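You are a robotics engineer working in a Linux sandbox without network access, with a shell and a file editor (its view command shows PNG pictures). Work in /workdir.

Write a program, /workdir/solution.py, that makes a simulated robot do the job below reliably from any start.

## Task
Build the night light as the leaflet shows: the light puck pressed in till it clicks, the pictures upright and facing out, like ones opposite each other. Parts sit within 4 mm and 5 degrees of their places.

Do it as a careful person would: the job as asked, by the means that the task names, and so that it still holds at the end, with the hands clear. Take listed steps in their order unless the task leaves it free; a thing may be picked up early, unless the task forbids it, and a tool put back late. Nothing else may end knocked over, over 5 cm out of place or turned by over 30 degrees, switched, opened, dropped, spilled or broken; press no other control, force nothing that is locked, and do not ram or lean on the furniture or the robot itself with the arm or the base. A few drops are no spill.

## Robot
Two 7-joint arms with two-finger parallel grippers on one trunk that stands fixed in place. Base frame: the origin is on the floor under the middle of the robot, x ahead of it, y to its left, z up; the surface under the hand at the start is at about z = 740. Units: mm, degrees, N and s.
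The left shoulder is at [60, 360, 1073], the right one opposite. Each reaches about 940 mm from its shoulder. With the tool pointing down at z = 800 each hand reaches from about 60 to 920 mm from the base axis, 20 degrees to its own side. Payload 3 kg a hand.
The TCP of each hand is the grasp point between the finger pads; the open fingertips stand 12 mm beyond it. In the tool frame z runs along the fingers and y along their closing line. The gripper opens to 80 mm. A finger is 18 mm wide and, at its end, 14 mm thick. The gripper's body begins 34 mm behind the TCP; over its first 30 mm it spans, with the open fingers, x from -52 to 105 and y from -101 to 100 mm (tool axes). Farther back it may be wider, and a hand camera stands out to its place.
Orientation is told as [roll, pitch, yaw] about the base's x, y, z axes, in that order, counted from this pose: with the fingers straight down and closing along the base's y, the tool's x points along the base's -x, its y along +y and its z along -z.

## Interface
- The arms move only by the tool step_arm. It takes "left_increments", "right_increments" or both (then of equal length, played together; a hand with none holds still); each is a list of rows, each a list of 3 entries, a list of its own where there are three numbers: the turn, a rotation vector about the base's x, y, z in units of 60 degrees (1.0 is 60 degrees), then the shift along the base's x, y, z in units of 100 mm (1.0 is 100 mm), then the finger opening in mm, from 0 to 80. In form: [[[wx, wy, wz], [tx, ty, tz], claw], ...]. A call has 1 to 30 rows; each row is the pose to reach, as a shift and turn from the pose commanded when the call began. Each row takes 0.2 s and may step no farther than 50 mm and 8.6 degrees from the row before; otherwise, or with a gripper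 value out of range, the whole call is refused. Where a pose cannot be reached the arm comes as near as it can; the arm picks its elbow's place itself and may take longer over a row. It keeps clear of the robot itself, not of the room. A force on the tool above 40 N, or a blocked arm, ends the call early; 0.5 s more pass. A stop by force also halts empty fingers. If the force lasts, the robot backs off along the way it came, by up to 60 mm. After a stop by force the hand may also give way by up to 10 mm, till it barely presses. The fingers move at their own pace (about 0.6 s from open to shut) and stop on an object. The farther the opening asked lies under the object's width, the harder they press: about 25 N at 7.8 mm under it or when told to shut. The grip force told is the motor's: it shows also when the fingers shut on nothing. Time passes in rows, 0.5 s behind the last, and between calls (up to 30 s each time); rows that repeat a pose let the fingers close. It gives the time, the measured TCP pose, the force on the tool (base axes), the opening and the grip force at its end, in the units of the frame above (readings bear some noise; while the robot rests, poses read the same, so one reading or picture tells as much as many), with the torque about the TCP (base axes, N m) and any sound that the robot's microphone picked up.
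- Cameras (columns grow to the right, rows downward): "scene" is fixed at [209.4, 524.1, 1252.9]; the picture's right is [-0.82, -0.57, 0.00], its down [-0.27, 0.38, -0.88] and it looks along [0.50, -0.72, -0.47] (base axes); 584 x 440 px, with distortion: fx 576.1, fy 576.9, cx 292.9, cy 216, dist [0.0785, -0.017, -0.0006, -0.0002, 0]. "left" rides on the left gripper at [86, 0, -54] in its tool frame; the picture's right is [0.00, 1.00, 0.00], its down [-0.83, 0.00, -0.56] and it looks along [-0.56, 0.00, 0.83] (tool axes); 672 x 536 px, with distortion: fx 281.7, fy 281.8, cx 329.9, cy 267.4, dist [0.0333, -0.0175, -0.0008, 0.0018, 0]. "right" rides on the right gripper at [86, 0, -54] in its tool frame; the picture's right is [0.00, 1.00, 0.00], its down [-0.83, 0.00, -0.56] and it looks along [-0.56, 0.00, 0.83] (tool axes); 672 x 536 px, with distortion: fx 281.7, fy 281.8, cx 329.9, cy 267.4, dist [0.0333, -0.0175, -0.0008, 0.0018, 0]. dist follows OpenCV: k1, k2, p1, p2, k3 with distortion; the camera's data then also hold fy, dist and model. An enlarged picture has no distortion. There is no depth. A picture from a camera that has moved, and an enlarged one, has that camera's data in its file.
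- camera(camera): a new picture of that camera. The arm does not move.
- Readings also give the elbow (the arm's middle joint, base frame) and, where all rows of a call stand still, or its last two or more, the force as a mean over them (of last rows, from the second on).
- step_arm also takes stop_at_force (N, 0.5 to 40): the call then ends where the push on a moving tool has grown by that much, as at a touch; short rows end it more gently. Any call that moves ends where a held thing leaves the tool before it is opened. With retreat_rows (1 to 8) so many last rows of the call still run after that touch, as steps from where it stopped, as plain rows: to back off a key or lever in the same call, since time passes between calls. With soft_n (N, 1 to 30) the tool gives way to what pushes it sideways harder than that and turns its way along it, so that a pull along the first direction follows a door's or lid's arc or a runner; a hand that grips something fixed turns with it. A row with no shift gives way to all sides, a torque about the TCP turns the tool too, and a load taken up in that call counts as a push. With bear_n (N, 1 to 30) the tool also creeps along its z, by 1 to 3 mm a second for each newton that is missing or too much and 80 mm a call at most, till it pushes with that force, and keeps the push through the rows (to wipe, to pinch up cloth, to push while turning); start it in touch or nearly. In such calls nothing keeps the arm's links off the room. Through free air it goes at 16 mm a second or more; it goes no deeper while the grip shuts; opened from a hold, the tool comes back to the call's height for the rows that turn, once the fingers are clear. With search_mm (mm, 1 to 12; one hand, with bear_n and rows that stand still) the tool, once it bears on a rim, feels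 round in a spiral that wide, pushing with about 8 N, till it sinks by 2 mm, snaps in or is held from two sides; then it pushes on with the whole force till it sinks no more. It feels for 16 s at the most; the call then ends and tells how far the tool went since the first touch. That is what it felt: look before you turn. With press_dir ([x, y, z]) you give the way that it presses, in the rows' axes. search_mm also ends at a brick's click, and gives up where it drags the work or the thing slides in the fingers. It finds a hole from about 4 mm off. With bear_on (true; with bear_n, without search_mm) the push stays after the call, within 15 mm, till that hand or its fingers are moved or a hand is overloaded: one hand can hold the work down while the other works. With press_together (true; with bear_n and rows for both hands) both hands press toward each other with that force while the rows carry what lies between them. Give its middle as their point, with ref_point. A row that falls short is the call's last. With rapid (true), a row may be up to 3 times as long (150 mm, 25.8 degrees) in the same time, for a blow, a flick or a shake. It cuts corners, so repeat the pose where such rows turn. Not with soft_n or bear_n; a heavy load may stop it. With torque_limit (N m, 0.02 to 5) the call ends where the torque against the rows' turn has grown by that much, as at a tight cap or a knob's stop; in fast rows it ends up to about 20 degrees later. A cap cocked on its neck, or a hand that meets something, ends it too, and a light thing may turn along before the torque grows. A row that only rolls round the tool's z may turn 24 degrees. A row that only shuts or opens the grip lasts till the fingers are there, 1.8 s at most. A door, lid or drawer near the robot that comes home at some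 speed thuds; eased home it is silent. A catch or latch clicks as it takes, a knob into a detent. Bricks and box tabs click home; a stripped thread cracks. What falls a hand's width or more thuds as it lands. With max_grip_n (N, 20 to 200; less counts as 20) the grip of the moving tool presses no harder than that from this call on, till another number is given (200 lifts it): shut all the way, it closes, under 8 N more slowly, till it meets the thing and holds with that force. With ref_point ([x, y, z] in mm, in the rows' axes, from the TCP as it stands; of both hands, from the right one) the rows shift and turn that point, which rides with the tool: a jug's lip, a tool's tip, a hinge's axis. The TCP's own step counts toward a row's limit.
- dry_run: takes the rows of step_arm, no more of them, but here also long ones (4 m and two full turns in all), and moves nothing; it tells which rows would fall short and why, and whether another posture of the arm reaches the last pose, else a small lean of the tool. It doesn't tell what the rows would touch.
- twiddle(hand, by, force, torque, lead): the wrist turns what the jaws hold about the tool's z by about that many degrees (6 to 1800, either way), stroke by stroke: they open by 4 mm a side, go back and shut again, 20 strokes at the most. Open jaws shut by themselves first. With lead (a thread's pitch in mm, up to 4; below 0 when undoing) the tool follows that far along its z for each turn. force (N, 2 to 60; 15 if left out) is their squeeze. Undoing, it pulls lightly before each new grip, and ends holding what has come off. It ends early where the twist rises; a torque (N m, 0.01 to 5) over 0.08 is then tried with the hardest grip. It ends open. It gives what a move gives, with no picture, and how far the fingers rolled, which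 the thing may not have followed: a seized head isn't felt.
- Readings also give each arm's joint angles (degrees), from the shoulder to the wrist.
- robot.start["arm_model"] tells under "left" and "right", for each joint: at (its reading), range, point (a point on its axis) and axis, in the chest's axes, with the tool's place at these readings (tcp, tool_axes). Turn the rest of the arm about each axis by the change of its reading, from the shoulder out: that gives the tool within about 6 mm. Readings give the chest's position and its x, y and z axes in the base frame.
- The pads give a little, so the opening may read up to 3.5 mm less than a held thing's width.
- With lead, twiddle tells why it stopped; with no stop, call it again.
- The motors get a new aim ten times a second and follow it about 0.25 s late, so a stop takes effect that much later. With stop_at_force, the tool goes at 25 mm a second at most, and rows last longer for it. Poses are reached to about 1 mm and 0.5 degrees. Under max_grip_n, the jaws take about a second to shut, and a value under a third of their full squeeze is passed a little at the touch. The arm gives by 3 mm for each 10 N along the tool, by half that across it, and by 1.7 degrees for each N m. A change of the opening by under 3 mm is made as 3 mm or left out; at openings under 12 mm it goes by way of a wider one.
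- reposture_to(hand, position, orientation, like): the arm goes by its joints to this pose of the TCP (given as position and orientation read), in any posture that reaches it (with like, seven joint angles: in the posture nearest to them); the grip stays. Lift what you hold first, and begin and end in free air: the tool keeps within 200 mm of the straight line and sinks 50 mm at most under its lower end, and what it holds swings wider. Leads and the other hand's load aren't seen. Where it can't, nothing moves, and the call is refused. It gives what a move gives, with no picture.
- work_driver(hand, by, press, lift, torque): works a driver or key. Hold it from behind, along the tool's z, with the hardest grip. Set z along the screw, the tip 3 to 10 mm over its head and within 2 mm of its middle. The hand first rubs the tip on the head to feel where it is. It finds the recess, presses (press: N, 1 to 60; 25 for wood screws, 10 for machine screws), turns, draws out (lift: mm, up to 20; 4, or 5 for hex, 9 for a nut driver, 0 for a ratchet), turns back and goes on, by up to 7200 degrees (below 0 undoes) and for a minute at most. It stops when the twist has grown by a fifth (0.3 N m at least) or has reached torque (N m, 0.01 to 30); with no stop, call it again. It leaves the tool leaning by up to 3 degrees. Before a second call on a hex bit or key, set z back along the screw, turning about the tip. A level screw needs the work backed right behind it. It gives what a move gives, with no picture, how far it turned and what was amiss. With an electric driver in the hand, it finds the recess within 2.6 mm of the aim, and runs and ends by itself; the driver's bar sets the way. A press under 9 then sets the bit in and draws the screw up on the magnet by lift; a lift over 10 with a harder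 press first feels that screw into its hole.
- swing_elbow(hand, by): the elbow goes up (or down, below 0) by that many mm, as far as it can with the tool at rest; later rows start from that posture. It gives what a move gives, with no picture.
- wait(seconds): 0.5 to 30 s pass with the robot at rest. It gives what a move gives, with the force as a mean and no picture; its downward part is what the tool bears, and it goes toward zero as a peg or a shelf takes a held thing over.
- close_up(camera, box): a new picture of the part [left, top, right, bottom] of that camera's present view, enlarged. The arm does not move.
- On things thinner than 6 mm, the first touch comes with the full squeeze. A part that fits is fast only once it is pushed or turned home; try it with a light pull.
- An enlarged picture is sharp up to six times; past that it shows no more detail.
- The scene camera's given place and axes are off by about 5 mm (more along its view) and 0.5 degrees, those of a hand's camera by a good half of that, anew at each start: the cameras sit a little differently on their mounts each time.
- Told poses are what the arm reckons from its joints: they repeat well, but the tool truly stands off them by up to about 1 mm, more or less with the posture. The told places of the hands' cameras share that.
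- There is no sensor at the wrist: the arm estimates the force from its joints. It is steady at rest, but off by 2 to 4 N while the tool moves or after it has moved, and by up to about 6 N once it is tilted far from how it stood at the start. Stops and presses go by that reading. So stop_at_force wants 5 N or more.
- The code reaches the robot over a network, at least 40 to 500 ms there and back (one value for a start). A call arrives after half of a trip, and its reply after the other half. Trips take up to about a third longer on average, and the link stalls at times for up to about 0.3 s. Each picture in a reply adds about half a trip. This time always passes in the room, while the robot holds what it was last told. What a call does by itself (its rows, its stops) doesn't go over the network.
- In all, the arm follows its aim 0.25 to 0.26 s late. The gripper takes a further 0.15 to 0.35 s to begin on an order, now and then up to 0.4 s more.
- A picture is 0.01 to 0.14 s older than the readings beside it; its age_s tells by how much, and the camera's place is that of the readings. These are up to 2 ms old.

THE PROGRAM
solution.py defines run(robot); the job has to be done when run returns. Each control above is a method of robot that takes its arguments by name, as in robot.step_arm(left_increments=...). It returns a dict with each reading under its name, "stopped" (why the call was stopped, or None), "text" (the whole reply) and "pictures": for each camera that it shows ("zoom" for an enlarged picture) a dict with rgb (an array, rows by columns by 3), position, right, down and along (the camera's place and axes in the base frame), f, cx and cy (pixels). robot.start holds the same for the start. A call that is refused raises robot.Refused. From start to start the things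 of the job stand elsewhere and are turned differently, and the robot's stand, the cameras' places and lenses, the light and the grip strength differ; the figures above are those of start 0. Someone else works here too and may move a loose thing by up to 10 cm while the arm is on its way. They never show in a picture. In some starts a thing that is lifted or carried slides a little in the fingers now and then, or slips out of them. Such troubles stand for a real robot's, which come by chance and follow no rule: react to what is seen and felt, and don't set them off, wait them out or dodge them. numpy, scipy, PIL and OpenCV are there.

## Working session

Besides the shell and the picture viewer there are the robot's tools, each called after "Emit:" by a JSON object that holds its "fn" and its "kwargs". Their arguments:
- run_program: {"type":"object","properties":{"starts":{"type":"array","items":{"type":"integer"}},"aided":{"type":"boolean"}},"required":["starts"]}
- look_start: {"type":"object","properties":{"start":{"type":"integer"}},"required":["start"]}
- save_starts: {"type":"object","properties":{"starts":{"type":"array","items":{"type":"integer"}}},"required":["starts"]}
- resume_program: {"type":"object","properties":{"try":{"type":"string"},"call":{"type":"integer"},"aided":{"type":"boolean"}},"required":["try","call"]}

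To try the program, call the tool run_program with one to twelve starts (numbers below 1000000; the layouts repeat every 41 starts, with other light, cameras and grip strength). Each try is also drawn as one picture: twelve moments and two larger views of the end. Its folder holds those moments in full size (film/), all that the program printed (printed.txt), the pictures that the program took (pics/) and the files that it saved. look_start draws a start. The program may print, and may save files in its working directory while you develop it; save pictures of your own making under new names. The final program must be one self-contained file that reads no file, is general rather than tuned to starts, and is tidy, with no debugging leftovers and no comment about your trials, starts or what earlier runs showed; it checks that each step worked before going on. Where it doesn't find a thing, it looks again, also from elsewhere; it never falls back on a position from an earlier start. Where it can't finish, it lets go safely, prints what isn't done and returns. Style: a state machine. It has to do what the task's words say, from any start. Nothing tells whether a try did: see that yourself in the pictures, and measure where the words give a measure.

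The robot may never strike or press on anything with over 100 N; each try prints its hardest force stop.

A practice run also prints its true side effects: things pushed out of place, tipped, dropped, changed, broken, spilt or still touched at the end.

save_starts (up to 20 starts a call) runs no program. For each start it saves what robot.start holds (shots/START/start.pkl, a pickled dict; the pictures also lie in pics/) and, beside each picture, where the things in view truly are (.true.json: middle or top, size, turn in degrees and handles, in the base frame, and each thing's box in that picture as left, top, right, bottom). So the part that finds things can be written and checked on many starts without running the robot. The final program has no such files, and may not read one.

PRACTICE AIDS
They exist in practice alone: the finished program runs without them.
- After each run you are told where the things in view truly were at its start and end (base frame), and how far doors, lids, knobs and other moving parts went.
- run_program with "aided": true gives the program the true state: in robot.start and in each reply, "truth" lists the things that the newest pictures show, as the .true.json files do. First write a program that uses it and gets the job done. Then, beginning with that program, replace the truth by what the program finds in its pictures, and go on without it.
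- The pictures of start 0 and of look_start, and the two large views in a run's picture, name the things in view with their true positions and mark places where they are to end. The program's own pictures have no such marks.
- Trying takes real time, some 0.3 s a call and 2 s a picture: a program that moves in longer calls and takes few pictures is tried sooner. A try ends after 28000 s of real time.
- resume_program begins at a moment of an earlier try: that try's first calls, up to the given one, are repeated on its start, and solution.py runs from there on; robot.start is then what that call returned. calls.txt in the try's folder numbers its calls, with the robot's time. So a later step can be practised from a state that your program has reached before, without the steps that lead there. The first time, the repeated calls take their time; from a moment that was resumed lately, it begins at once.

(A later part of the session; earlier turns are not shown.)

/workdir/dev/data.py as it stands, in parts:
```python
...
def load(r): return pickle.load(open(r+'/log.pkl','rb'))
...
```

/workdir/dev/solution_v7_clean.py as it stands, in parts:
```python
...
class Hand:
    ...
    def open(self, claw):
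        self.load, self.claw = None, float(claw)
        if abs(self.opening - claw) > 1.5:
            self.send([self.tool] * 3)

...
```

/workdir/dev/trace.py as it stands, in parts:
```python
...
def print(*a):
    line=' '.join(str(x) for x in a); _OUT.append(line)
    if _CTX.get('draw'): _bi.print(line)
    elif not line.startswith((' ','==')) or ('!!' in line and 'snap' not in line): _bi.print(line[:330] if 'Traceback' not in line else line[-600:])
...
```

```bash
cd /workdir && cat src/30_vision.py src/40_finding.py
```

```text
# ---------------------------------------------------------------------------
# Pictures and the fitting of shapes to them
# ---------------------------------------------------------------------------

def ramp(values, low, high):
    return np.clip((values - low) / (high - low), 0, 1)


def likeness(colour, rgb):
    """From 0 to 1: how much white-balanced pixels (1 is the table's brightness) have this colour."""
    red, green, blue = np.moveaxis(rgb + 0.03, -1, 0)
    r, b, light = np.log(red / green), np.log(blue / green), rgb.mean(axis=-1)
    if colour == "brown":
        return ramp(r, 0.06, 0.13) * ramp(r + 0.7 * b, 0.0, 0.06) * ramp(b, 0.04, 0.0) * ramp(light, 0.1, 0.2)
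    if colour == "beige":
        return ramp(-b, 0.03, 0.07) * ramp(r + 0.7 * b, 0.07, 0.02) * ramp(r, -0.03, 0.0) * ramp(b, -0.8, -0.6)
    if colour == "yellow":
        return ramp(-b, 0.45, 0.7) * ramp(r, -0.05, 0.02) * ramp(r + 0.45 * b, 0.1, 0.0)
    if colour == "white":
        return ramp(b, -0.11, -0.05) * ramp(light, 0.5, 0.8)
    if colour == "green":
        return ramp(-r, 0.06, 0.16) * ramp(-b, 0.02, 0.1)
    if colour == "pink":
        return ramp(r, 0.06, 0.14) * ramp(b, 0.0, 0.05)
    if colour == "blue":
        return ramp(-r, 0.06, 0.16) * ramp(b, 0.02, 0.08)
    if colour == "glare":
        return likeness("white", rgb) * ramp(r, -0.2, -0.1) * ramp(light, 1.2, 1.45)
    if colour == "pastel":
        return np.maximum(likeness("pink", rgb), likeness("blue", rgb))
    if colour == "grey":
        return ramp(np.hypot(r, b), 0.22, 0.14)
    if colour == "black":
        return ramp(light, 0.62, 0.42) * ramp(np.abs(r), 0.35, 0.25)
    return np.ones(rgb.shape[:-1])


class View:
    """A picture with its camera's pose. Screens are (shape, frame, margin) of what may hide other things."""

    def __init__(self, picture, frame, white=1.0, hands=()):
        self.rgb = picture["rgb"].astype(np.float32) / np.float32(white)
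        self.frame = frame
        self.focal = np.array([picture["f"], picture.get("fy", picture["f"])])
        self.centre = np.array([picture["cx"], picture["cy"]])
        self.distortion = np.array(picture.get("dist", np.zeros(5)), float)
        self.hands = list(hands)

    def project(self, points):
        local = place(inverse(self.frame), points)
        flat = local[..., :2] / np.maximum(local[..., 2:], 1.0)
        k1, k2, p1, p2, k3 = self.distortion
        x, y = flat[..., 0], flat[..., 1]
        rr = np.minimum(x * x + y * y, 2.6)
        radial = 1 + rr * (k1 + rr * (k2 + rr * k3))
        bent = np.stack([x * radial + 2 * p1 * x * y + p2 * (rr + 2 * x * x),
                         y * radial + 2 * p2 * x * y + p1 * (rr + 2 * y * y)], axis=-1)
        return bent * self.focal + self.centre

    def contains(self, pixels, border=3):
        size = np.array(self.rgb.shape[1::-1])
        return ((pixels > border) & (pixels < size - 1 - border)).all(axis=-1)

    def sample(self, pixels):
        pixels = pixels.astype(np.float32)
        return cv2.remap(self.rgb, pixels[..., 0], pixels[..., 1], cv2.INTER_LINEAR, borderMode=cv2.BORDER_REPLICATE)

    def sees(self, points, screens=()):
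        seen = self.contains(self.project(points))
        for shape, frame, margin in (*self.hands, *screens):
            into = inverse(frame)
            seen[seen] = ~shape.hides(place(into, self.frame[:3, 3]), place(into, points[seen]), margin)
        return seen

    def covered(self, screens):
        """The pixels on and just round which these things show."""
        mask = np.zeros(self.rgb.shape[:2], np.uint8)
        for shape, frame, _ in screens:
            for solid in shape.solids:
                cv2.fillConvexPoly(mask, cv2.convexHull(self.project(place(frame, solid)).astype(np.int32)), 1)
        return ndimage.maximum_filter(mask, 7) > 0


class Edges:
    """The edges of a shape that one view shows, and how strongly the picture changes across each."""

    def __init__(self, view, shape, frame, reach, screens=()):
        eye = view.frame[:3, 3]
        to_eye = place(inverse(frame), eye) - shape.points
        first, second = (shape.first * to_eye).sum(axis=1) > 0, (shape.second * to_eye).sum(axis=1) > 0
        keep = np.flatnonzero((first != second) | (first & second & shape.sharp))
        keep = keep[view.sees(place(frame, shape.points[keep]), [(shape, frame, -0.05), *screens])]
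        self.count = len(keep)
        if not self.count:
            return
        self.outline = (first != second)[keep]
        self.points = place(frame, shape.points[keep])
        pixels = view.project(self.points)
        slope = np.stack([view.project(self.points + 0.1 * axis) - pixels for axis in np.eye(3)], axis=-1) / 0.1
        along = np.einsum("nij,nj->ni", slope, shape.along[keep] @ frame[:3, :3].T)
        self.scale = float(np.median(view.focal[0] / ((self.points - eye) @ view.frame[:3, 2])))
        self.weight = np.minimum(np.linalg.norm(along, axis=1) / self.scale, 1.0)
        along = unit(along)
        across = along[:, ::-1] * (1, -1)
        outward = np.einsum("nij,nj->ni", slope, (shape.first + shape.second)[keep] @ frame[:3, :3].T)
        across *= np.where((across * outward).sum(axis=1) < 0, -1, 1)[:, None]
        self.gradient = np.einsum("ni,nij->nj", across, slope)

        self.steps = np.arange(-int(reach * self.scale) - 5, int(reach * self.scale) + 6)
        line = pixels[:, None] + self.steps[:, None] * across[:, None]
        colours = np.mean([view.sample(line + k * along[:, None]) for k in (-2, -1, 0, 1, 2)], axis=0)
        self.change = np.linalg.norm(ndimage.gaussian_filter1d(colours, 1.0, axis=1, order=1), axis=2)
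        self.response = np.tanh(self.change / (0.012 + 0.04 * colours.mean(axis=2))) ** 2
        if shape.colour:
            like = np.pad(likeness(shape.colour, colours), ((0, 0), (3, 3)), mode="edge")
            leaving = like[:, :-6] * (1 - like[:, 6:])
            self.response *= np.where(self.outline[:, None], 0.4 + 0.6 * leaving, 0.5)
        self.pixels, self.across = pixels, across

    def motion(self, frame):
        """Pixels that each edge moves across itself per mm and per degree, along and about the frame's axes."""
        turning = np.radians(np.cross(self.points - frame[:3, 3], self.gradient))
        return np.hstack([self.gradient @ frame[:3, :3], turning @ frame[:3, :3]])

    def votes(self, offsets, blur):
        response = ndimage.gaussian_filter1d(self.response, max(blur * self.scale, 0.5), axis=1)
        columns = np.clip(np.rint(offsets).astype(int) - self.steps[0], 0, len(self.steps) - 1)
        return self.weight @ np.take_along_axis(response, columns, axis=1)

    def nearest(self, spread):
        """For each edge the offset, in pixels, of the likeliest edge of the picture, and its strength."""
        change = self.change
        peak = (change[:, 1:-1] >= change[:, :-2]) & (change[:, 1:-1] > change[:, 2:])
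        closeness = np.exp(-0.5 * (self.steps[1:-1] / max(spread * self.scale, 1.2)) ** 2)
        merit = peak * self.response[:, 1:-1] * change[:, 1:-1] ** 0.3 * closeness
        rows, best = np.arange(self.count), merit.argmax(axis=1) + 1
        before, top, after = (change[rows, best + k] for k in (-1, 0, 1))
        offset = self.steps[best] + 0.5 * (before - after) / np.minimum(before - 2 * top + after, -1e-9)
        return offset, self.response[rows, best] * (merit.max(axis=1) > 1e-3)


def edges_in(views, shape, frame, reach, screens):
    found = [Edges(view, shape, frame, reach, screens) for view in views]
    return [edges for edges in found if edges.count > 8]


def search(views, shape, frame, spans, pivot=np.eye(4), screens=(), steps=17):
    """The best pose on a grid; spans are its half widths along and about the axes of the pivot, set in the shape."""
    spans = np.array(spans, float)
    axes = frame @ pivot
    grid = np.array(list(itertools.product(*[np.linspace(-s, s, steps) if s else [0.0] for s in spans])))
    radius = np.linalg.norm(shape.corners - pivot[:3, 3], axis=1).max()
    reach = np.linalg.norm(spans[:3]) + radius * math.radians(np.linalg.norm(spans[3:]))
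    total = np.zeros(len(grid))
    for edges in edges_in(views, shape, frame, reach, screens):
        total += edges.votes(edges.motion(axes) @ grid.T, spans[:3].max() / steps)
    best = grid[total.argmax()] if total.any() else np.zeros(6)
    return axes @ pose(best[:3], best[3:]) @ inverse(pivot)


def refine(views, shape, frame, doubt, pivot=np.eye(4), screens=(), spreads=(1.0, 0.6, 0.4, 0.3)):
    """Least squares on the edges. The doubt tells how far the pose may be off, along and about the pivot's axes.

    Returns the pose and its support: the share of its edges that the pictures confirm.
    """
    stiffness = 1 / np.maximum(doubt, 1e-4) ** 2
    moved, support = np.zeros(6), 0.0
    for spread in spreads:
        axes = frame @ pivot
        found = edges_in(views, shape, frame, 3 * spread, screens)
        if not found:
            return frame, 0.0
        rows = np.vstack([edges.motion(axes) for edges in found])
        offsets, strengths = np.hstack([edges.nearest(spread) for edges in found])
        lengths = np.concatenate([edges.weight for edges in found])
        slack = np.concatenate([np.full(edges.count, max(0.8 * spread * edges.scale, 0.8)) for edges in found])
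        step = np.zeros(6)
        for _ in range(8):
            misfit = (offsets - rows @ step) / slack
            trust = np.minimum(2 * strengths, 1) * lengths / (1 + misfit ** 2) ** 2 / slack ** 2
            weighted = rows.T * trust
            step = np.linalg.solve(weighted @ rows + np.diag(stiffness), weighted @ offsets - stiffness * moved)
        moved += step
        frame = axes @ pose(step[:3], step[3:]) @ inverse(pivot)
        votes = lengths * np.where(np.concatenate([edges.outline for edges in found]), 1, 0.4)
        support = float(np.average((strengths > 0.12) & (np.abs(misfit) < 2), weights=votes))
    return frame, support


def fit(views, shape, frame, spans, doubt, pivot=np.eye(4), screens=()):
    return refine(views, shape, search(views, shape, frame, spans, pivot, screens), doubt, pivot, screens)


def clearly_best(fits):
    """The first of these (pose, support) pairs, unless the pictures clearly prefer another."""
    best = max(fits, key=lambda found: found[1])
    return best if best[1] > fits[0][1] + 0.04 else fits[0]
# ---------------------------------------------------------------------------
# Finding things on a chart: the table seen from straight above
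# ---------------------------------------------------------------------------

def table_white(picture):
    """The colour of the grey table, which fills most of a picture taken from above."""
    rgb = picture["rgb"][60:330:3, ::3].reshape(-1, 3) + 1.0
    tints = np.log(rgb[:, [0, 2]] / rgb[:, 1:2])
    usable = (rgb.mean(axis=1) > 50) & (rgb.max(axis=1) < 230)
    tint = np.array([0.0, -0.06])
    for width in (0.15, 0.08, 0.05, 0.04):
        gaps = np.where(usable, np.linalg.norm(tints - tint, axis=1), 9.0)
        chosen = gaps <= max(width, np.percentile(gaps, 2))
        tint = np.median(tints[chosen], axis=0)
    return np.median(rgb[chosen, 1]) * np.exp([tint[0], 0.0, tint[1]])


class Chart:
    """How much the views show of one colour on a level plane: from -1 to 1, and 0 where it is unseen."""

    STEP = 2.5
    X, Y = np.meshgrid(np.arange(300, 1100, STEP), np.arange(-700, 600, STEP), indexing="ij")

    def __init__(self, views, height, colour):
        points = np.stack([self.X, self.Y, np.full(self.X.shape, TABLE_Z + height)], axis=-1)
        total, weights = np.zeros(self.X.shape), np.full(self.X.shape, 1e-6)
        for view in views:
            steepness = unit(view.frame[:3, 3] - points)[..., 2]
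            weight = view.sees(points.reshape(-1, 3)).reshape(self.X.shape) * steepness ** 8
            rgb = cv2.GaussianBlur(view.sample(view.project(points)), (3, 3), 0.6)
            total += weight * (2 * likeness(colour, rgb) - 1)
            weights += weight
        self.values = (total / weights).astype(np.float32)

    def best(self, half, band, yaws=(0,), allowed=True):
        """Where an outline (a rectangle's half sides, or a radius) has the colour just inside and not just outside."""
        size = int((np.linalg.norm(half) + band) / self.STEP) + 1
        x, y = np.mgrid[-size:size + 1, -size:size + 1] * self.STEP
        found = []
        for yaw in yaws:
            local = place(upright((0, 0, 0), -yaw), np.stack([x, y, 0 * x], axis=-1))[..., :2]
            out = (np.abs(local) - half).max(axis=-1) if np.ndim(half) else np.hypot(x, y) - half
            inside, outside = (out < 0) & (out > -band), (out > 0) & (out < band)
            kernel = 0.5 * (inside / inside.sum() - outside / outside.sum())
            scores = np.where(allowed, cv2.filter2D(self.values, -1, kernel, borderType=cv2.BORDER_CONSTANT), -1)
            cell = scores.argmax()
            found.append((float(scores.flat[cell]), self.X.flat[cell], self.Y.flat[cell], yaw))
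        score, x, y, yaw = max(found)
        return upright((x, y, TABLE_Z), yaw), score

    @classmethod
    def within(cls, frame, half_x, half_y):
        local = place(inverse(frame), np.stack([cls.X, cls.Y, 0 * cls.X], axis=-1))
        return (np.abs(local[..., 0]) < half_x) & (np.abs(local[..., 1]) < half_y)


def evidence(view, colour, twins, others):
    """For each pixel: 1 where it shows the colour, -2 where it plainly shows what lies under things, 0 where unsure.

    Twins (of that colour) and others are the screens of the known parts.
    """
    rgb = cv2.GaussianBlur(view.rgb, (0, 0), 0.8)
    slope = ndimage.gaussian_gradient_magnitude(np.log(rgb.mean(axis=2) + 0.1), 0.8)
    rough = ramp(ndimage.maximum_filter(slope, 5), 0.012, 0.03)
    like = likeness(colour, rgb)
    if colour == "pastel":
        like = np.maximum(like, likeness("glare", rgb))
    if colour == "black":
        like = rough * np.maximum(like, 0.85 * likeness("grey", rgb) * ramp(rgb.mean(axis=2), 1.5, 1.2))
    table = likeness("grey", rgb) * (1 - rough)
    ground = np.max([table, *[likeness(each, rgb) for each in ("green", "brown", "beige")]], axis=0)
    return (like - 2 * ground * (1 - like) * ~view.covered(others)) * ~view.covered(twins)


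class Cloud:
    """How much the views agree that one colour fills each cell of a block above the table: from -1 to 1."""

    STEP, HALF, HEIGHT = 3.0, 210.0, 135.0

    def __init__(self, views, middle, colour, twins, others):
        self.corner = np.array([middle[0] - self.HALF, middle[1] - self.HALF, TABLE_Z])
        size = (np.array([2 * self.HALF, 2 * self.HALF, self.HEIGHT]) / self.STEP).astype(int)
        points = self.corner + self.STEP * np.indices(size).reshape(3, -1).T
        total = np.zeros(len(points))
        for view in views:
            votes = evidence(view, colour, twins, others)
            total += view.sees(points) * ndimage.map_coordinates(votes, view.project(points).T[::-1], order=1)
        self.values = ndimage.gaussian_filter(np.maximum(total / len(views), -1).reshape(size), 0.5)

    def best(self, shape, radius):
        """The pose, in any attitude and this near the middle, that puts the shape best inside the colour; its score."""
        dice = np.random.default_rng(0)
        body = dice.permutation(shape.skin - shape.middle)[:80]
        body -= np.clip(body / 4, -2, 2)
        near = np.hypot(*(self.STEP * np.indices(self.values.shape)[:2] - self.HALF)) < radius
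        cells = np.unravel_index(np.argsort(-self.values * near, axis=None)[:2000], self.values.shape)
        middles = self.corner + self.STEP * dice.choice(np.column_stack(cells), 12000)
        turns = Rotation.from_quat(dice.normal(size=(len(middles), 4)))
        for spread in np.geomspace(10, 0.5, 16):
            points = np.einsum("nij,kj->nki", turns.as_matrix(), body) + middles[:, None]
            places = (points - self.corner) / self.STEP
            scores = ndimage.map_coordinates(self.values, places.T, order=1, cval=-1).mean(axis=0)
            best = np.argsort(-scores)[:200]
            frame = pose(middles[best[0]], turns[best[0]].as_rotvec(degrees=True)) @ pose(-shape.middle)
            shakes = spread * dice.normal(size=(2, 15 * len(best), 3))
            shakes[:, :len(best)] = 0
            middles = middles[np.tile(best, 15)] + shakes[0] / 2
            turns = Rotation.from_rotvec(shakes[1], degrees=True) * turns[np.tile(best, 15)]
        return frame, float(scores.max())
```

```bash
cd /workdir && cat dev/trace.py dev/slip.py; sed -n 300,400p runs/053_start7078/calls.txt | tr '\n' ';'; ls runs/053_start7078/pics | tail -120 | grep png | tr '\n' ' '
```

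```text
# ---- development only ----
import pickle as _pk, time as _tm, traceback as _tb
np.set_printoptions(precision=2, suppress=True, linewidth=220)
import builtins as _bi
_OUT=[];_SUM=[]
def print(*a):
    line=' '.join(str(x) for x in a); _OUT.append(line)
    if _CTX.get('draw'): _bi.print(line)
    elif not line.startswith((' ','==')) or ('!!' in line and 'snap' not in line): _bi.print(line[:330] if 'Traceback' not in line else line[-600:])
_LOG=[]; _CTX={'n':0,'truth':None,'job':None,'ims':[]}
class _Rec:
    def __init__(s,robot): s._r=robot; s.start=robot.start; s.Refused=robot.Refused
    def __getattr__(s,name):
        def call(**kw):
            r=getattr(s._r,name)(**kw); _CTX['n']+=1
            slim={k:v for k,v in r.items() if k!='pictures'}
            slim['pictures']={k:{a:b for a,b in p.items() if a!='rgb'} for k,p in (r.get('pictures') or {}).items()}
            _LOG.append((name,kw,slim))
            if r.get('truth'): _CTX['truth']=r['truth']
            if name=='dry_run': print('    dry',r['text'][:400].replace('\n',' | '))
            elif name not in('camera','close_up'):
                side='left' if 'left_increments' in kw or kw.get('hand')=='left' else 'right'
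                opts={k:v for k,v in kw.items() if 'incr' not in k}
                tag='!!' if (r.get('stopped') and 'as much as was asked' not in r['stopped']) or r.get('heard') else '  '
                print(f"  {tag}[{_CTX['n']}] {side[0]}",np.array(r.get(side+'_position',0)),np.array(r.get(side+'_orientation',0)),'F',np.array(r.get(side+'_force',0)),'o',r.get(side+'_opening'),r.get(side+'_grasp_force'),opts or '',(r.get('stopped') or '')[:150],r.get('heard') or '', 'q',np.round(r.get(side+'_joint angles',[0])).astype(int))
            return r
        return call
_NAMES={id(v):k for k,v in list(globals().items()) if isinstance(v,Shape)}
_refine=refine
def refine(views,shape,frame,doubt,pivot=np.eye(4),screens=(),*a,**kw):
    f,s=_refine(views,shape,frame,doubt,pivot,screens,*a,**kw)
    f0=_CTX.pop('f0',frame)
    print(f"    fit[{_CTX['n']}] {_NAMES.get(id(shape),'pads')} at {f[:3,3]} yaw {yaw_of(f):.1f} lean {turn_between(upright((0,0,0),yaw_of(f)),f)[:2]} moved {(f-f0)[:3,3]} {turn_between(f0,f)} support {s:.2f}")
    if _CTX.get('draw'):
        for k,v in enumerate(views):
            im=np.clip(v.rgb*130,0,255).astype(np.uint8); e=Edges(v,shape,f,1,screens)
            if e.count:
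                for p in np.rint(e.pixels).astype(int): im[p[1],p[0]:p[0]+2]=(255,0,0); im[p[1]+1,p[0]:p[0]+2]=(0,255,0)
            cv2.putText(im,f"{_CTX['n']} {_NAMES.get(id(shape))} {s:.2f}",(4,20),0,.7,(255,255,0),2)
            cv2.imwrite(f"{_CTX['draw']}/fit{_CTX['n']:03d}_{len(_CTX['ims'])%10}.jpg",im[...,::-1]); _CTX['ims'].append(0)
    return f,s
_search=search
def search(views,shape,frame,*a,**kw):
    _CTX.setdefault('f0',frame); return _search(views,shape,frame,*a,**kw)
def _wrap(name):
    m=getattr(Job,name)
    def w(self,*a):
        _CTX['job']=self
        print(f"== {name} {self.part.name if self.part else ''} [{_CTX['n']}] cpu {_tm.process_time()-_CTX['t0']:.0f}")
        out=m(self,*a)
        if name=='insert' : print('   short',round(self.hand.tool[2,3]-(self.seat@inverse(self.hold))[2,3],1))
        return out
    setattr(Job,name,w)
for _s in State:
    if hasattr(Job,_s.name.lower()): _wrap(_s.name.lower())
_shows=Job.shows
def _sh(self,part,tool):
    v=_shows(self,part,tool); print(f"    shows {part.name} {v:.2f}"); return v
Job.shows=_sh
_run=run
def run(robot):
    _CTX['t0']=_tm.process_time()
    try: _run(_Rec(robot))
    except Exception: print(_tb.format_exc())
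    finally:
        st={k:v for k,v in robot.start.items() if k!='pictures'}; st['pictures']={k:{a:b for a,b in p.items() if a!='rgb'} for k,p in robot.start['pictures'].items()}
        if not _CTX.get('draw'):
            _pk.dump((st,_LOG),open('log.pkl','wb')); open('trace.txt','w').write('\n'.join(_OUT)+'\n')
# ---- development only: lets parts slip, so that their rescue is tried ----
import random as _rnd
_PLAN=dict(puck=1.0,diffuser=1.0,post=0.0,panel=0.6,roof=1.0); _MOST=dict(diffuser=1,post=3,panel=2,puck=1,roof=1); _UNTIL='none'
_carry0=Job.carry
def _slip_carry(self):
    part,hand=self.part,self.hand
    if not hasattr(self,'rng'): self.rng=_rnd.Random(int(self.base.frame[0,3]*100)); self.count=collections.Counter()
    rng=self.rng
    if any(p.lying for p in self.parts) or self.origin[2,2]<0.99 or self.count[part.name]>=_MOST[part.name] or self.count[part]>1 or rng.random()>_PLAN[part.name]: return _carry0(self)
    self.count[part.name]+=1; self.count[part]+=1
    start=hand.tool; top=self.cruise_height(hand,start)
    at=shifted(start,(rng.uniform(-6,6),rng.uniform(-6,6),rng.uniform(0.6,1)*(top-start[2,3]))); hand.rise_to(at[2,3]); hand.move(at)
    hand.open(part.kind.width+5); hand.send([hand.tool]*5)
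    raise Trouble(f'DROPPED {part.name}')
Job.carry=_slip_carry
_next0=Job.next_part
def _slip_next(self):
    w=[p for p in self.parts if not p.fitted]
    return State.WITHDRAW if w and w[0].name==_UNTIL else _next0(self)
Job.next_part=_slip_next
_seek0=Job.seek
def _slip_seek(self):
    try: return _seek0(self)
    finally:
        p=self.part; c=[x for x in _CTX['truth'] or [] if p.name in x['name'] and 'tilt' in x]; x=min(c,key=lambda x:np.linalg.norm(p.middle-x['centre']),default=None)
        print('SEEK',p.name,p.middle.round(),'tilt',round(math.degrees(math.acos(np.clip(p.frame[2,2],-1,1)))),'true',x and (x['centre'],x['tilt']))
Job.seek=_slip_seek
_grasp0=Job.grasp
def _slip_grasp(self):
    g=self.grasp_pose
    if self.part.frame[2,2]<0.99: print('GRIP slant',round(slant_of(g)),'pitch',round(slant_of(g,self.part.frame[:3,2])),'yaw',round(tool_yaw(g)))
    return _grasp0(self)
Job.grasp=_slip_grasp
300 423.7 s step_arm;301 424.5 s step_arm;302 424.7 s close_up;303 424.9 s close_up;304 427.0 s step_arm;305 427.1 s close_up;306 427.4 s close_up;307 428.7 s step_arm;308 430.8 s step_arm;309 435.4 s step_arm;310 437.4 s step_arm;311 439.0 s step_arm;312 440.5 s step_arm;313 442.3 s step_arm;314 443.1 s step_arm;315 443.3 s close_up;316 443.7 s close_up;317 443.9 s close_up;318 446.4 s step_arm;319 446.6 s close_up;320 448.6 s step_arm;321 450.7 s step_arm;322 451.7 s step_arm;323 452.7 s step_arm;324 452.8 s close_up;325 455.7 s step_arm;326 456.5 s step_arm;327 458.5 s step_arm;328 459.8 s step_arm;329 461.1 s step_arm;330 464.9 s step_arm;331 465.7 s step_arm;332 465.9 s close_up;333 466.1 s close_up;334 468.3 s step_arm;335 469.4 s step_arm;336 469.5 s close_up;337 469.8 s close_up;338 471.2 s step_arm;339 473.3 s step_arm;340 478.0 s step_arm;341 480.4 s step_arm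;342 482.0 s step_arm;343 483.4 s step_arm;344 485.7 s step_arm;345 486.7 s step_arm;346 486.8 s close_up;347 487.2 s close_up;348 487.4 s close_up;349 488.8 s step_arm;350 490.9 s step_arm;351 491.0 s close_up;352 494.6 s step_arm;353 494.8 s close_up;354 496.6 s step_arm;355 496.7 s close_up;356 499.8 s step_arm;357 500.0 s close_up;358 503.9 s step_arm;359 507.5 s step_arm;360 510.3 s step_arm;361 510.5 s camera;362 510.7 s camera;363 517.6 s step_arm;364 520.2 s step_arm;365 520.4 s camera;366 523.9 s step_arm;367 524.0 s camera;368 525.7 s step_arm;369 525.9 s camera;370 529.4 s step_arm;371 529.5 s camera;372 548.6 s step_arm;373 550.2 s step_arm;374 550.4 s close_up;375 553.5 s step_arm;376 553.6 s close_up;377 555.4 s step_arm;378 555.5 s close_up;379 559.3 s step_arm;380 559.5 s close_up;381 565.3 s step_arm;382 570.0 s step_arm;383 571.6 s step_arm;384 571.8 s close_up;385 575.3 s step_arm;386 575.4 s close_up;387 577.1 s step_arm;388 577.3 s close_up;389 580.6 s step_arm;390 580.8 s close_up;391 584.7 s step_arm;392 588.3 s step_arm;393 591.4 s step_arm;394 591.5 s camera;395 591.7 s camera;396 598.9 s step_arm;397 601.6 s step_arm;398 601.7 s camera;399 605.3 s step_arm;400 605.4 s camera;490_zoom.png 492_zoom.png 494_zoom.png 496_zoom.png 500_zoom.png 502_zoom.png 504_zoom.png 506_zoom.png 511_right.png 512_left.png 515_right.png 517_right.png 519_right.png 521_right.png 525_zoom.png 527_zoom.png 529_zoom.png 531_zoom.png 535_zoom.png 537_zoom.png 539_zoom.png 541_zoom.png 546_right.png 547_left.png 550_right.png 552_right.png 554_right.png 556_right.png 559_zoom.png 561_zoom.png 564_zoom.png 566_zoom.png 570_zoom.png 572_zoom.png 574_zoom.png 576_zoom.png 580_right.png 581_left.png 585_right.png 587_right.png 589_right.png 591_right.png 594_zoom.png 596_zoom.png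 598_zoom.png 600_zoom.png 605_zoom.png 607_zoom.png 609_zoom.png 611_zoom.png 615_right.png 616_left.png 619_right.png 621_right.png 623_right.png 625_right.png 629_zoom.png 631_zoom.png 633_zoom.png 635_zoom.png 
```

```bash
cd /workdir && echo "runs: $(ls runs | wc -l)"; for d in runs/*; do if [ -f $d/printed.txt ] && ! grep -q "_slip_carry\|DROPPED" $d/solution.py 2>/dev/null; then if grep -q -i "lost its part\|slipped" $d/printed.txt; then echo "$d: $(grep -i -m2 'lost its part\|slipped' $d/printed.txt | tr '\n' '|') => $(tail -1 $d/printed.txt | cut -c1-80)"; fi; fi; done; echo; n=0; for d in runs/*; do if [ -f $d/printed.txt ] && ! grep -q "_slip_carry\|DROPPED" $d/solution.py 2>/dev/null && grep -q "is built\|Not fitted" $d/printed.txt; then echo ${d##*start}; fi; done | sort -un | wc -l
```

```text
runs: 252
runs/014_start58: CARRY: the left hand lost its part| => Not fitted: post, panel, panel, panel, panel, roof
runs/014_start59: GRASP: the right hand lost its part| => Not fitted: panel, roof
runs/015_start60: GRASP: the right hand lost its part| => The night light is built.
runs/018_start131: GRASP: the right hand lost its part| => The night light is built.
runs/018_start134: CARRY: the left hand lost its part| => Not fitted: panel, panel, panel, panel, roof
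runs/019_start168: CARRY: the right hand lost its part| => Not fitted: puck, diffuser, post, post, post, post, panel, panel, panel, panel, 
runs/020_start134: CARRY: the left hand lost its part| => The night light is built.
runs/021_start213: CARRY: the left hand lost its part| => Not fitted: post, panel, panel, panel, panel, roof
runs/027_start299: CARRY: the right hand lost its part| => Not fitted: panel, roof
runs/034_start70: CARRY: the right hand lost its part| => The night light is built.
runs/048_start4115: CARRY: the left hand lost its part| => Not fitted: post, panel, panel, panel, panel, roof
runs/048_start4119: INSERT: the right hand lost its part| => Not fitted: panel, roof
runs/053_start7078: CARRY: the right hand lost its part| => Not fitted: panel, roof

178
```

```bash
cd /workdir && sed -n 225,262p runs/053_start7078/calls.txt | tr '\n' ';'; echo; ls runs/053_start7078/pics | grep png | tr '\n' ' ' | cut -c1-2600; cat dev/drops.py | head -60; cat dev/replay.py; cat dev/dropset.py | head -40
```

```text
225 286.4 s step_arm;226 287.3 s step_arm;227 289.3 s step_arm;228 290.6 s step_arm;229 291.8 s step_arm;230 296.5 s step_arm;231 297.5 s step_arm;232 298.4 s step_arm;233 298.5 s close_up;234 298.7 s close_up;235 300.8 s step_arm;236 301.9 s step_arm;237 302.0 s close_up;238 302.2 s close_up;239 303.6 s step_arm;240 305.6 s step_arm;241 310.3 s step_arm;242 312.8 s step_arm;243 314.4 s step_arm;244 315.9 s step_arm;245 317.9 s step_arm;246 318.7 s step_arm;247 318.9 s close_up;248 319.3 s close_up;249 319.5 s close_up;250 321.7 s step_arm;251 321.8 s close_up;252 324.0 s step_arm;253 326.1 s step_arm;254 327.0 s step_arm;255 327.9 s step_arm;256 329.0 s step_arm;257 329.1 s close_up;258 332.0 s step_arm;259 332.8 s step_arm;260 334.9 s step_arm;261 336.3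 s step_arm;262 337.6 s step_arm;
000_left.png 000_right.png 000_scene.png 002_left.png 004_right.png 005_left.png 006_right.png 011_zoom.png 016_zoom.png 025_zoom.png 032_zoom.png 036_zoom.png 050_zoom.png 051_zoom.png 053_zoom.png 054_zoom.png 077_zoom.png 082_zoom.png 092_zoom.png 093_zoom.png 095_zoom.png 096_zoom.png 107_zoom.png 108_zoom.png 111_zoom.png 117_zoom.png 128_zoom.png 129_zoom.png 133_zoom.png 134_zoom.png 145_zoom.png 146_zoom.png 148_zoom.png 154_zoom.png 165_zoom.png 166_zoom.png 172_zoom.png 173_zoom.png 175_zoom.png 176_zoom.png 186_zoom.png 187_zoom.png 189_zoom.png 194_zoom.png 203_zoom.png 204_zoom.png 206_zoom.png 207_zoom.png 217_zoom.png 218_zoom.png 220_zoom.png 224_zoom.png 233_zoom.png 234_zoom.png 237_zoom.png 238_zoom.png 248_zoom.png 249_zoom.png 253_zoom.png 258_zoom.png 268_zoom.png 269_zoom.png 272_zoom.png 273_zoom.png 283_zoom.png 284_zoom.png 285_zoom.png 287_zoom.png 294_zoom.png 305_right.png 306_left.png 310_right.png 312_right.png 314_right.png 316_right.png 320_zoom.png 322_zoom.png 324_zoom.png 326_zoom.png 329_zoom.png 335_zoom.png 343_zoom.png 344_zoom.png 346_zoom.png 347_zoom.png 357_zoom.png 358_zoom.png 359_zoom.png 361_zoom.png 366_zoom.png 375_zoom.png 376_zoom.png 379_zoom.png 380_zoom.png 390_zoom.png 391_zoom.png 392_zoom.png 395_zoom.png 397_zoom.png 399_zoom.png 401_zoom.png 406_right.png 407_left.png 410_right.png 412_right.png 414_right.png 416_right.png 420_zoom.png 422_zoom.png 424_zoom.png 426_zoom.png 430_zoom.png 432_zoom.png 434_zoom.png 437_zoom.png 441_right.png 442_left.png 445_right.png 447_right.png 449_right.png 451_right.png 455_zoom.png 457_zoom.png 459_zoom.png 461_zoom.png 465_zoom.png 467_zoom.png 469_zoom.png 471_zoom.png 476_right.png 477_left.png 480_right.png 482_right.png 484_right.png 486_right.png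 490_zoom.png 492_zoom.png 494_zoom.png 496_zoom.png 500_zoom.png 502_zoom.png 504_zoom.png 506_zoom.png 511_right.png 512_left.png 515_right.png 517_right.png 519_right.png 521_right.png 525_zoom.png 527_zoom.png 529_zoom.png 531_zoom.png 535_zoom.png 537_zoom.png 539_zoom.png 541_zoom.png 546_right.png 547_left.png 550_right.png 552_right.png 554_right.png 556_right.png 559_zoom.png 561_zoom.png 564_zoom.png 566_zoom.png 570_zoom.png 572_zoom.png 574_zoom.png 576_zoom.png 580_right.png 581_left.png 585_right.png 587_right.png 589_right.png 591_right.png 594_zoom.png 596_zoom.png 598_zoom.png 600_zoom.png 605_zoom.png 607_zoom.png 609_zoom.png 611_zoom.png 615_right.png 616_left.png 619_right.png 621_right.png 623_right.png 625_right.png 629_zoom.png 631_zoom.png 633_zoom.png 635_zoom.png 
# ---- development only: drops parts and photographs them ----
import random as _rnd
_NAME={'puck':'light puck','diffuser':'yellow diffuser','post':'lamp post','panel':'panel','roof':'lamp roof'}
_DATA=[]
def _drop_carry(self):
    part,hand=self.part,self.hand; rng=self.rng
    if rng.random()<{'puck':0.7,'diffuser':0.2,'post':0.3,'panel':0,'roof':0}[part.name]: return _carry(self)
    start=hand.tool; goal=self.base.frame@part.seat@inverse(self.hold); top=self.cruise_height(hand,start); u=rng.random()
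    if u<0.7: at=shifted(start,(rng.uniform(-4,4),rng.uniform(-4,4),rng.uniform(50,top-start[2,3]))); hand.rise_to(at[2,3]); hand.move(at)
    else:
        hand.rise_to(top); f=rng.uniform(0.1,1); at=shifted(hand.tool,(*(f*(goal-start)[:2,3]),0)); hand.move(at)
    before=[x['centre'] for x in _CTX['truth']]; where=hand.tool@self.hold
    hand.open(part.kind.width+5); hand.send([hand.tool]*5); hand.rise_to(TABLE_Z+230); hand.open(80)
    n0=_CTX['n']; part.frame=None; tr=[]; wide=[]
    self.park(self.other(hand)); P=np.array([*where[:2,3],770])
    for yaw,pitch in ((70,0),(-20,0),(-20,30),(-110,0)):
        t=hand.aimed(P,290,yaw*hand.sign,pitch)
        if hand.reaches(t,2):
            self.travel(hand,t); self.look(hand); wide.append(_CTX['n']); tr+=_CTX['truth']
    known=[place(p.frame,p.shape.corners.mean(axis=0)) for p in self.parts if p.frame is not None and p.kind is part.kind]+[d['true']['centre'] for d in _DATA if d['name']==part.name and d['true']]
    c=[x for x in tr if _NAME[part.name] in x['name'] and all(np.linalg.norm(np.array(x['centre'])-k)>(22 if part.kind is POST_KIND else 12) for k in known)]
    true=c[0] if c else None; close=[]
    if true:
        P=np.array(true['centre'])
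        for yaw,pitch in ((-110,0),(-20,30),(70,0)):
            t=hand.aimed(P,250,yaw*hand.sign,pitch); t=lifted(t,max(0,915-t[2,3]))
            if hand.reaches(t,2):
                self.travel(hand,t); self.look(hand,P+box(55,55,40)); close.append(_CTX['n'])
    _DATA.append(dict(name=part.name,index=self.parts.index(part),where=where,true=true,wide=wide,close=close,base=self.base.frame,trays=[t.frame for t in self.trays],frames=[p.frame for p in self.parts],colour=part.colour))
    _pk.dump(_DATA,open('drops.pkl','wb'))
    print(' drop',part.name,np.round(where[:3,3]),'->',true and (true['centre'],true['yaw'],true['tilt']))
    self.gone.append(part); return State.NEXT_PART
def _next(self):
    if not hasattr(self,'gone'): self.gone=[]; self.rng=_rnd.Random(int(self.base.frame[0,3]*100))
    part=next((p for p in self.parts if not p.fitted and p not in self.gone),None)
    if part is None: return State.WITHDRAW
    self.part,self.hand=part,self.hands[part.kind.side]; self.park(self.other(self.hand)); return State.LOCATE
_carry=Job.carry; Job.carry=_drop_carry; Job.next_part=_next
_survey=Job.survey
def _skip(self):
    if not hasattr(self,'gone'): return _survey(self)
    self.hand.load=None; self.back_off(self.hand); self.gone.append(self.part); return State.NEXT_PART
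Job.survey=_skip
"""replay.py RUN [draw]: runs the try's own solution.py (or the present one with 'new') on its recorded replies."""
import sys,pickle,glob,os,cv2,numpy as np,shutil
run=sys.argv[1].rstrip('/')
st,log=pickle.load(open(run+'/log.pkl','rb'))
files=sorted((f for f in glob.glob(run+'/pics/*.png') if '/000_' not in f),key=lambda f:int(f.split('/')[-1].split('_')[0]))
def rgb(n,k): return cv2.imread(files.pop(0) if n else f'{run}/pics/000_{k}.png')[...,::-1].copy()
for k,p in st['pictures'].items(): p['rgb']=rgb(0,k)
class End(BaseException): pass
class R:
    start=st;n=0
    class Refused(Exception): pass
    def __getattr__(s,name):
        def call(**kw):
            if s.n>=len(log) or log[s.n][0]!=name: print('DIVERGED at',s.n+1,name); raise End
            r=dict(log[s.n][2]); s.n+=1
            r['pictures']={k:dict(p,rgb=rgb(s.n,k)) for k,p in r['pictures'].items()}
            return r
        return call
src='/workdir/solution.py' if 'new' in sys.argv else run+'/solution.py'
import types
m=types.ModuleType('sol');sys.modules['sol']=m;exec(compile(open(src).read(),src,'exec'),m.__dict__)
shutil.rmtree('/workdir/pics/fits',ignore_errors=True);os.makedirs('/workdir/pics/fits');m._CTX['draw']='/workdir/pics/fits'
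try: m.run(R())
except End: pass
import pickle,glob,sys,functools
sys.path.insert(0,'/workdir/dev')
from rec import *
@functools.lru_cache(None)
def rec(run): return Rec(run)
def cases(pattern='016'):
    for f in sorted(glob.glob(f'/workdir/runs/{pattern}_*/drops.pkl')):
        D=pickle.load(open(f,'rb'))
        for k,d in enumerate(D):
            d['run']=f[:-10]; d['id']=f"{f[:-10].split('start')[1]}.{k}"; d['earlier']=D[:k]
            yield d
```

```bash
cd /workdir && cat dev/rec.py | head -40; cat > /tmp/pd.py <<'EOF'
import sys,pickle,glob,numpy as np
np.set_printoptions(precision=0,suppress=True,linewidth=200)
for f in sorted(glob.glob('/workdir/runs/*/drops.pkl')):
    for k,d in enumerate(pickle.load(open(f,'rb'))):
        if d['name']!='panel': continue
        t=d['true']; T=np.linalg.inv(d['trays'][1])
        loc=lambda p:(T@np.r_[p,1])[:3]
        print(f.split('/')[3],k,'from',loc(d['where'][:3,3]),'->',t and (loc(t['centre']),t['tilt'],t['yaw']),'base',loc(d['base'][:3,3]))
EOF
python3 /tmp/pd.py
```

```text
"""Loads a try's recorded pictures as Views, with the calibration worked out again."""
import sys,pickle,glob,cv2,numpy as np,types
def module():
    text='\n\n'.join(open(f).read() for f in sorted(glob.glob(__import__('os').environ.get('SRC','/workdir/src')+'/*.py')))
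    m=types.ModuleType('sol');sys.modules['sol']=m;exec(compile(text,'sol','exec'),m.__dict__);return m
S=module();np.set_printoptions(precision=2,suppress=True,linewidth=200)
class Rec:
    def __init__(s,run):
        s.start,s.log=pickle.load(open(run+'/log.pkl','rb'));s.Refused=Exception;s.run=run
        files=sorted((f for f in glob.glob(run+'/pics/*.png') if '/000_' not in f),key=lambda f:int(f.split('/')[-1].split('_')[0]))
        s.files={}
        for i,(n,k,r) in enumerate(s.log):
            for p in r['pictures']: s.files[i+1]=files.pop(0)
        for k,p in s.start['pictures'].items(): p['rgb']=cv2.imread(f'{run}/pics/000_{k}.png')[...,::-1].copy()
        s.job=S.Job(s)
        for side,h in s.job.hands.items():
            s.n=next(i+1 for i,(n,k,r) in enumerate(s.log) if n=='camera' and k['camera']==side); s.sync(s.n); h.calibrate()
    def sync(s,n):
        for h in s.job.hands.values():
            r=next((r for _,_,r in s.log[:n][::-1] if h.side+'_position' in r),s.start); h.read(r)
    def camera(s,**kw):
        r=s.log[s.n-1][2]; return {'pictures':{k:dict(p,rgb=cv2.imread(s.files[s.n])[...,::-1].copy()) for k,p in r['pictures'].items()}}
    def view(s,n):
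        s.n=n;s.sync(n);h=s.job.hands[s.log[n-1][1]['camera']];pic=list(s.camera()['pictures'].values())[0]
        return S.View(pic,h.tool@h.mount,h.white,[(S.gripper_shape(round(h.opening)),h.tool,0.4)]+[(*x,3.0) for x in s.job.other(h).shapes()])
    def truth(s,n,name): return [x for x in s.log[n-1][2]['truth'] if name in x['name']]
    def fits(s,state,shape):
        import re;st=''
        for l in open(s.run+'/trace.txt'):
            if l.startswith('=='): st=l[3:]
            m=re.match(r'\s+fit\[(\d+)\] (\w+) at \[(.*?)\] yaw (\S+)',l)
            if m and st.startswith(state) and m.group(2)==shape: yield int(m.group(1)),S.upright(np.array(m.group(3).split(),float),float(m.group(4)))
def draw(view,items):
    im=np.clip(view.rgb*140,0,255).astype(np.uint8)
    for shape,frame,*scr in items:
        e=S.Edges(view,shape,frame,1,scr[0] if scr else ())
        if e.count:
            for p in np.rint(e.pixels).astype(int): im[p[1],p[0]:p[0]+2]=(255,0,0); im[p[1]+1,p[0]:p[0]+2]=(0,255,0)
    return im
def sheet(ims,name,cols=3,scale=1):
016_start85 3 from [-11. 126. 143.] -> (array([ -9., 228.,  59.]), 90, 80.0) base [ 33. 206.  -0.]
016_start85 4 from [-23.  68.  85.] -> (array([-21.,  67.,  45.]), 2, -90.0) base [ 33. 206.  -0.]
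016_start85 5 from [22. 68. 87.] -> (array([ 26., 117.,  23.]), 90, -99.0) base [ 33. 206.  -0.]
016_start85 6 from [ 73.  65. 139.] -> (array([ 61., -23.,  17.]), 90, 0.0) base [ 33. 206.  -0.]
016_start87 6 from [-69.  64. 110.] -> (array([-95., 175.,  14.]), 104, 93.0) base [-28. 243.  -2.]
016_start87 7 from [-15. 169. 125.] -> (array([ -7., -10.,  60.]), 111, 72.0) base [-28. 243.  -2.]
016_start87 8 from [26. 67. 53.] -> (array([ 1., 64., 23.]), 90, -71.0) base [-28. 243.  -2.]
016_start87 9 from [69. 65. 55.] -> (array([69., 66., 45.]), 2, -93.0) base [-28. 243.  -2.]
016_start89 4 from [-68.  68.  80.] -> (array([-67.,  78.,  56.]), 20, -114.0) base [-113.  236.   -0.]
016_start89 5 from [ -7. 167. 144.] -> (array([ 27., 163.,   1.]), 90, -115.0) base [-113.  236.   -0.]
019_start164 5 from [-52. 138. 142.] -> (array([-82., 323.,  19.]), 90, 100.0) base [-61. 222.  -0.]
019_start164 6 from [-20.  64. 136.] -> (array([-23.,  68.,  45.]), 0, -106.0) base [-61. 222.  -0.]
019_start164 7 from [22. 67. 81.] -> (array([23., 69., 45.]), 0, -106.0) base [-61. 222.  -0.]
019_start164 8 from [-61. 226. 143.] -> (array([-56., 248.,  21.]), 90, -124.0) base [-60. 222.  -0.]
019_start168 5 from [-68.  63.  92.] -> (array([-70.,  67.,  45.]), 2, -108.0) base [-106.  246.   -1.]
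019_start168 6 from [ 22.  67. 137.] -> (array([100., 207.,   1.]), 90, -76.0) base [-107.  245.   -1.]
019_start168 7 from [ 68.  62. 108.] -> (array([ 15., 248.,   3.]), 88, 53.0) base [-107.  246.   -1.]
019_start171 1 from [-71.  65. 102.] -> (array([-70.,  66.,  45.]), 2, -114.0) base [-113.  237.   -2.]
019_start171 2 from [-118.  177.  141.] -> (array([-452.,  -53., -733.]), 90, -98.0) base [-113.  236.   -2.]
019_start171 3 from [-100.  204.  141.] -> (array([-20., 358.,   1.]), 90, 117.0) base [-111.  236.   -2.]
019_start171 4 from [ 71.  70. 135.] -> (array([69., 63., 53.]), 15, -113.0) base [-111.  235.   -2.]
019_start175 1 from [-63. 178. 144.] -> (array([-82., 169.,  13.]), 80, -123.0) base [-96. 266.   1.]
019_start175 2 from [-20.  69.  85.] -> (array([-62.,  70.,  23.]), 90, -101.0) base [-96. 266.   1.]
019_start175 3 from [-80. 183. 144.] -> (array([-5., 82., 26.]), 88, 110.0) base [-96. 267.   1.]
019_start175 4 from [68. 67. 88.] -> (array([71., 65., 45.]), 2, -102.0) base [-96. 266.   1.]
019_start178 4 from [-67.  70. 106.] -> (array([-131.,  104.,    8.]), 99, -85.0) base [ 11. 256.  -0.]
019_start178 5 from [-23.  66.  87.] -> (array([-24.,  68.,  54.]), 15, -87.0) base [ 12. 257.  -0.]
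019_start178 6 from [ 20.  66. 142.] -> (array([23., 67., 45.]), 0, -87.0) base [ 12. 255.  -0.]
019_start178 7 from [ 67.  64. 125.] -> (array([69., 71., 54.]), 16, -87.0) base [ 11. 255.  -0.]
019_start182 5 from [-66.  66. 113.] -> (array([-68.,  66.,  45.]), 2, -78.0) base [ 27. 307.  -0.]
019_start182 6 from [-22.  66.  90.] -> (array([-24.,  66.,  45.]), 1, -78.0) base [ 27. 308.  -0.]
019_start182 7 from [ 23.  67. 100.] -> (array([24., 69., 54.]), 17, -78.0) base [ 27. 308.  -0.]
019_start182 8 from [70. 68. 79.] -> (array([70., 67., 45.]), 2, -78.0) base [ 27. 308.  -0.]
```

```bash
cd /workdir && python3 - <<'EOF'
import cv2,numpy as np
ims=[cv2.imread(f'runs/053_start7078/pics/{n}_zoom.png') for n in (420,422,424,426)]
ims=[cv2.resize(i,(560,446)) for i in ims]
cv2.imwrite('/tmp/m.png',np.vstack([np.hstack(ims[:2]),np.hstack(ims[2:])]))
EOF
grep -n "lost\|stopped\|left the\|slip" runs/027_start299/trace.txt runs/034_start70/trace.txt runs/014_start59/trace.txt runs/018_start131/trace.txt 2>/dev/null | cut -c1-330 | head -20
```

```text
runs/027_start299/trace.txt:66:    [48] l [ 605.8 -119.6  787.4] [ -0.2   1.9 -19.1] F [-0.7  0.4  1.1] o 12.7 38.6 {'stop_at_force': 8} stopped in row 7 (left hand): the force on the tool changed by as much as was asked; the commanded pose now lies on the row's line, as far along as th  q [ 24  57  23  77 -23  52  33]
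runs/027_start299/trace.txt:172:    [121] l [ 633.3 -176.4  822.9] [  0.   -0.2 -18.8] F [-2.1  0.6  1.2] o 16.0 39.1 {'stop_at_force': 8} stopped in row 8 (left hand): the force on the tool changed by as much as was asked; the commanded pose now lies on the row's line, as far along as th  q [ 30  66  24  54 -25  64  33]
runs/027_start299/trace.txt:323:    [221] l [579.8 -64.3 822.9] [ -0.1  -0.4 -18.6] F [-0.8  0.8 -0.4] o 16.0 39.1 {'stop_at_force': 8} stopped in row 7 (left hand): the force on the tool changed by as much as was asked; the commanded pose now lies on the row's line, as far along as th  q [ 15  44  28  98 -27  45  37]
runs/027_start299/trace.txt:375:    [253] r [ 649.1 -136.   823.4] [ 0.1 -0.3 71.6] F [-1.   0.1 -0.7] o 3.0 38.9 {'stop_at_force': 8} stopped in row 7 (right hand): the force on the tool changed by as much as was asked; the commanded pose now lies on the row's line, as far along as t  q [ -2  37  24 108 -22  39 -37]
runs/027_start299/trace.txt:429:    [286] r [ 594.3 -162.   823.1] [  0.1  -0.6 160.9] F [-1.3 -1.3 -0.6] o 3.0 39.0 {'stop_at_force': 8} stopped in row 8 (right hand): the force on the tool changed by as much as was asked; the commanded pose now lies on the row's line, as far along as t  q [ -14   32   34  121  -30   36 -120]
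runs/027_start299/trace.txt:481:    [317] r [ 565.9 -107.   823. ] [ 0.  -0.4 71.8] F [-1.  -0.5 -0.1] o 3.0 38.4 {'stop_at_force': 8} stopped in row 7 (right hand): the force on the tool changed by as much as was asked; the commanded pose now lies on the row's line, as far along as t  q [  1  29  25 123 -22  32 -30]
runs/027_start299/trace.txt:520:  !![341] r [ 701.1 -331.4  946. ] [ 0.1 -0.2 90.3] F [-0.6 -0.3  0.2] o 0.0 30.4  stopped in row 3 (right hand): the held thing left the tool; the commanded pose is now the measured one  q [-21  26  26 105 -14  52 -79]
runs/027_start299/trace.txt:521:CARRY: the right hand lost its part
runs/034_start70/trace.txt:64:    [45] l [695.1  17.3 787.3] [ -0.3   2.4 -23.7] F [0.2 2.8 3.4] o 13.1 30.3 {'stop_at_force': 8} stopped in row 7 (left hand): the force on the tool changed by as much as was asked; the commanded pose now lies on the row's line, as far along as th  q [22 54  8 79 -8 50  8]
runs/034_start70/trace.txt:117:    [81] l [696.1  17.  800.2] [  0.1   1.4 -23.4] F [-0.6  2.9 -1.1] o 28.3 23.2 {'stop_at_force': 8} stopped in row 7 (left hand): the force on the tool changed by as much as was asked; the commanded pose now lies on the row's line, as far along as th  q [22 52  8 80 -8 50  9]
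runs/034_start70/trace.txt:215:    [143] l [722.3  74.9 823.2] [-0.2  0.  21.2] F [-0.6  4.   0.2] o 16.1 30.5 {'stop_at_force': 8} stopped in row 8 (left hand): the force on the tool changed by as much as was asked; the commanded pose now lies on the row's line, as far along as th  q [20 48  4 83 -4 48 46]
runs/034_start70/trace.txt:473:    [304] r [655.    1.  822.7] [ -0.1  -0.2 110.1] F [ 1.5  0.4 -0.5] o 3.0 30.0 {'stop_at_force': 8} stopped in row 7 (right hand): the force on the tool changed by as much as was asked; the commanded pose now lies on the row's line, as far along as t  q [ 14  46  20  91 -20  47 -68]
runs/034_start70/trace.txt:563:  !![358] r [ 724.2 -271.1  911.9] [-0.4 -0.2 80.4] F [ 2.7  0.  -0.6] o 0.0 23.3  stopped in row 3 (right hand): the held thing left the tool; the commanded pose is now the measured one  q [ -8  32  18  99 -12  50 -65]
runs/034_start70/trace.txt:564:CARRY: the right hand lost its part
runs/034_start70/trace.txt:616:    [391] r [695.5  17.3 886.3] [ 0.5  0.3 20.8] F [1.8 1.9 0. ] o 20.5 30.0 {'stop_at_force': 8} stopped in row 7 (right hand): the force on the tool changed by as much as was asked; the commanded pose now lies on the row's line, as far along as t  q [22 47 12 77 -9 58 14]
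runs/014_start59/trace.txt:78:    [60] l [621.5 -95.8 786.6] [  0.1   1.6 -14. ] F [0.1 1.4 0.8] o 13.1 24.6 {'stop_at_force': 8} stopped in row 7 (left hand): the force on the tool changed by as much as was asked; the commanded pose now lies on the row's line, as far along as th  q [34 54  6 79 -5 49 28]
runs/014_start59/trace.txt:124:    [98] l [621.9 -97.4 804. ] [  0.1   0.6 -16.3] F [ 0.4  1.1 -0.8] o 28.2 24.9 {'stop_at_force': 8} stopped in row 8 (left hand): the force on the tool changed by as much as was asked; the commanded pose now lies on the row's line, as far along as th  q [35 51  6 81 -6 49 26]
runs/014_start59/trace.txt:201:    [159] l [667.5 -54.5 836.7] [-0.3 -0.3 -1.3] F [ 0.4  0.4 -1.4] o 16.0 25.2 {'stop_at_force': 8} stopped in row 7 (left hand): the force on the tool changed by as much as was asked; the commanded pose now lies on the row's line, as far along as th  q [30 50  6 79 -5 51 36]
runs/014_start59/trace.txt:240:    [190] l [ 577.1 -140.2  837.3] [-0.2 -0.2 -1.5] F [-0.3 -0.7 -0.7] o 16.0 25.4 {'stop_at_force': 8} stopped in row 7 (left hand): the force on the tool changed by as much as was asked; the commanded pose now lies on the row's line, as far along as th  q [37 47  8 84 -8 49 47]
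runs/014_start59/trace.txt:283:    [225] l [579.7 -51.7 837.5] [-0.1 -0.1 -1.7] F [-0.2  1.5  0.3] o 16.0 25.5 {'stop_at_force': 8} stopped in row 8 (left hand): the force on the tool changed by as much as was asked; the commanded pose now lies on the row's line, as far along as th  q [ 30  38   9 101  -8  42  42]
```

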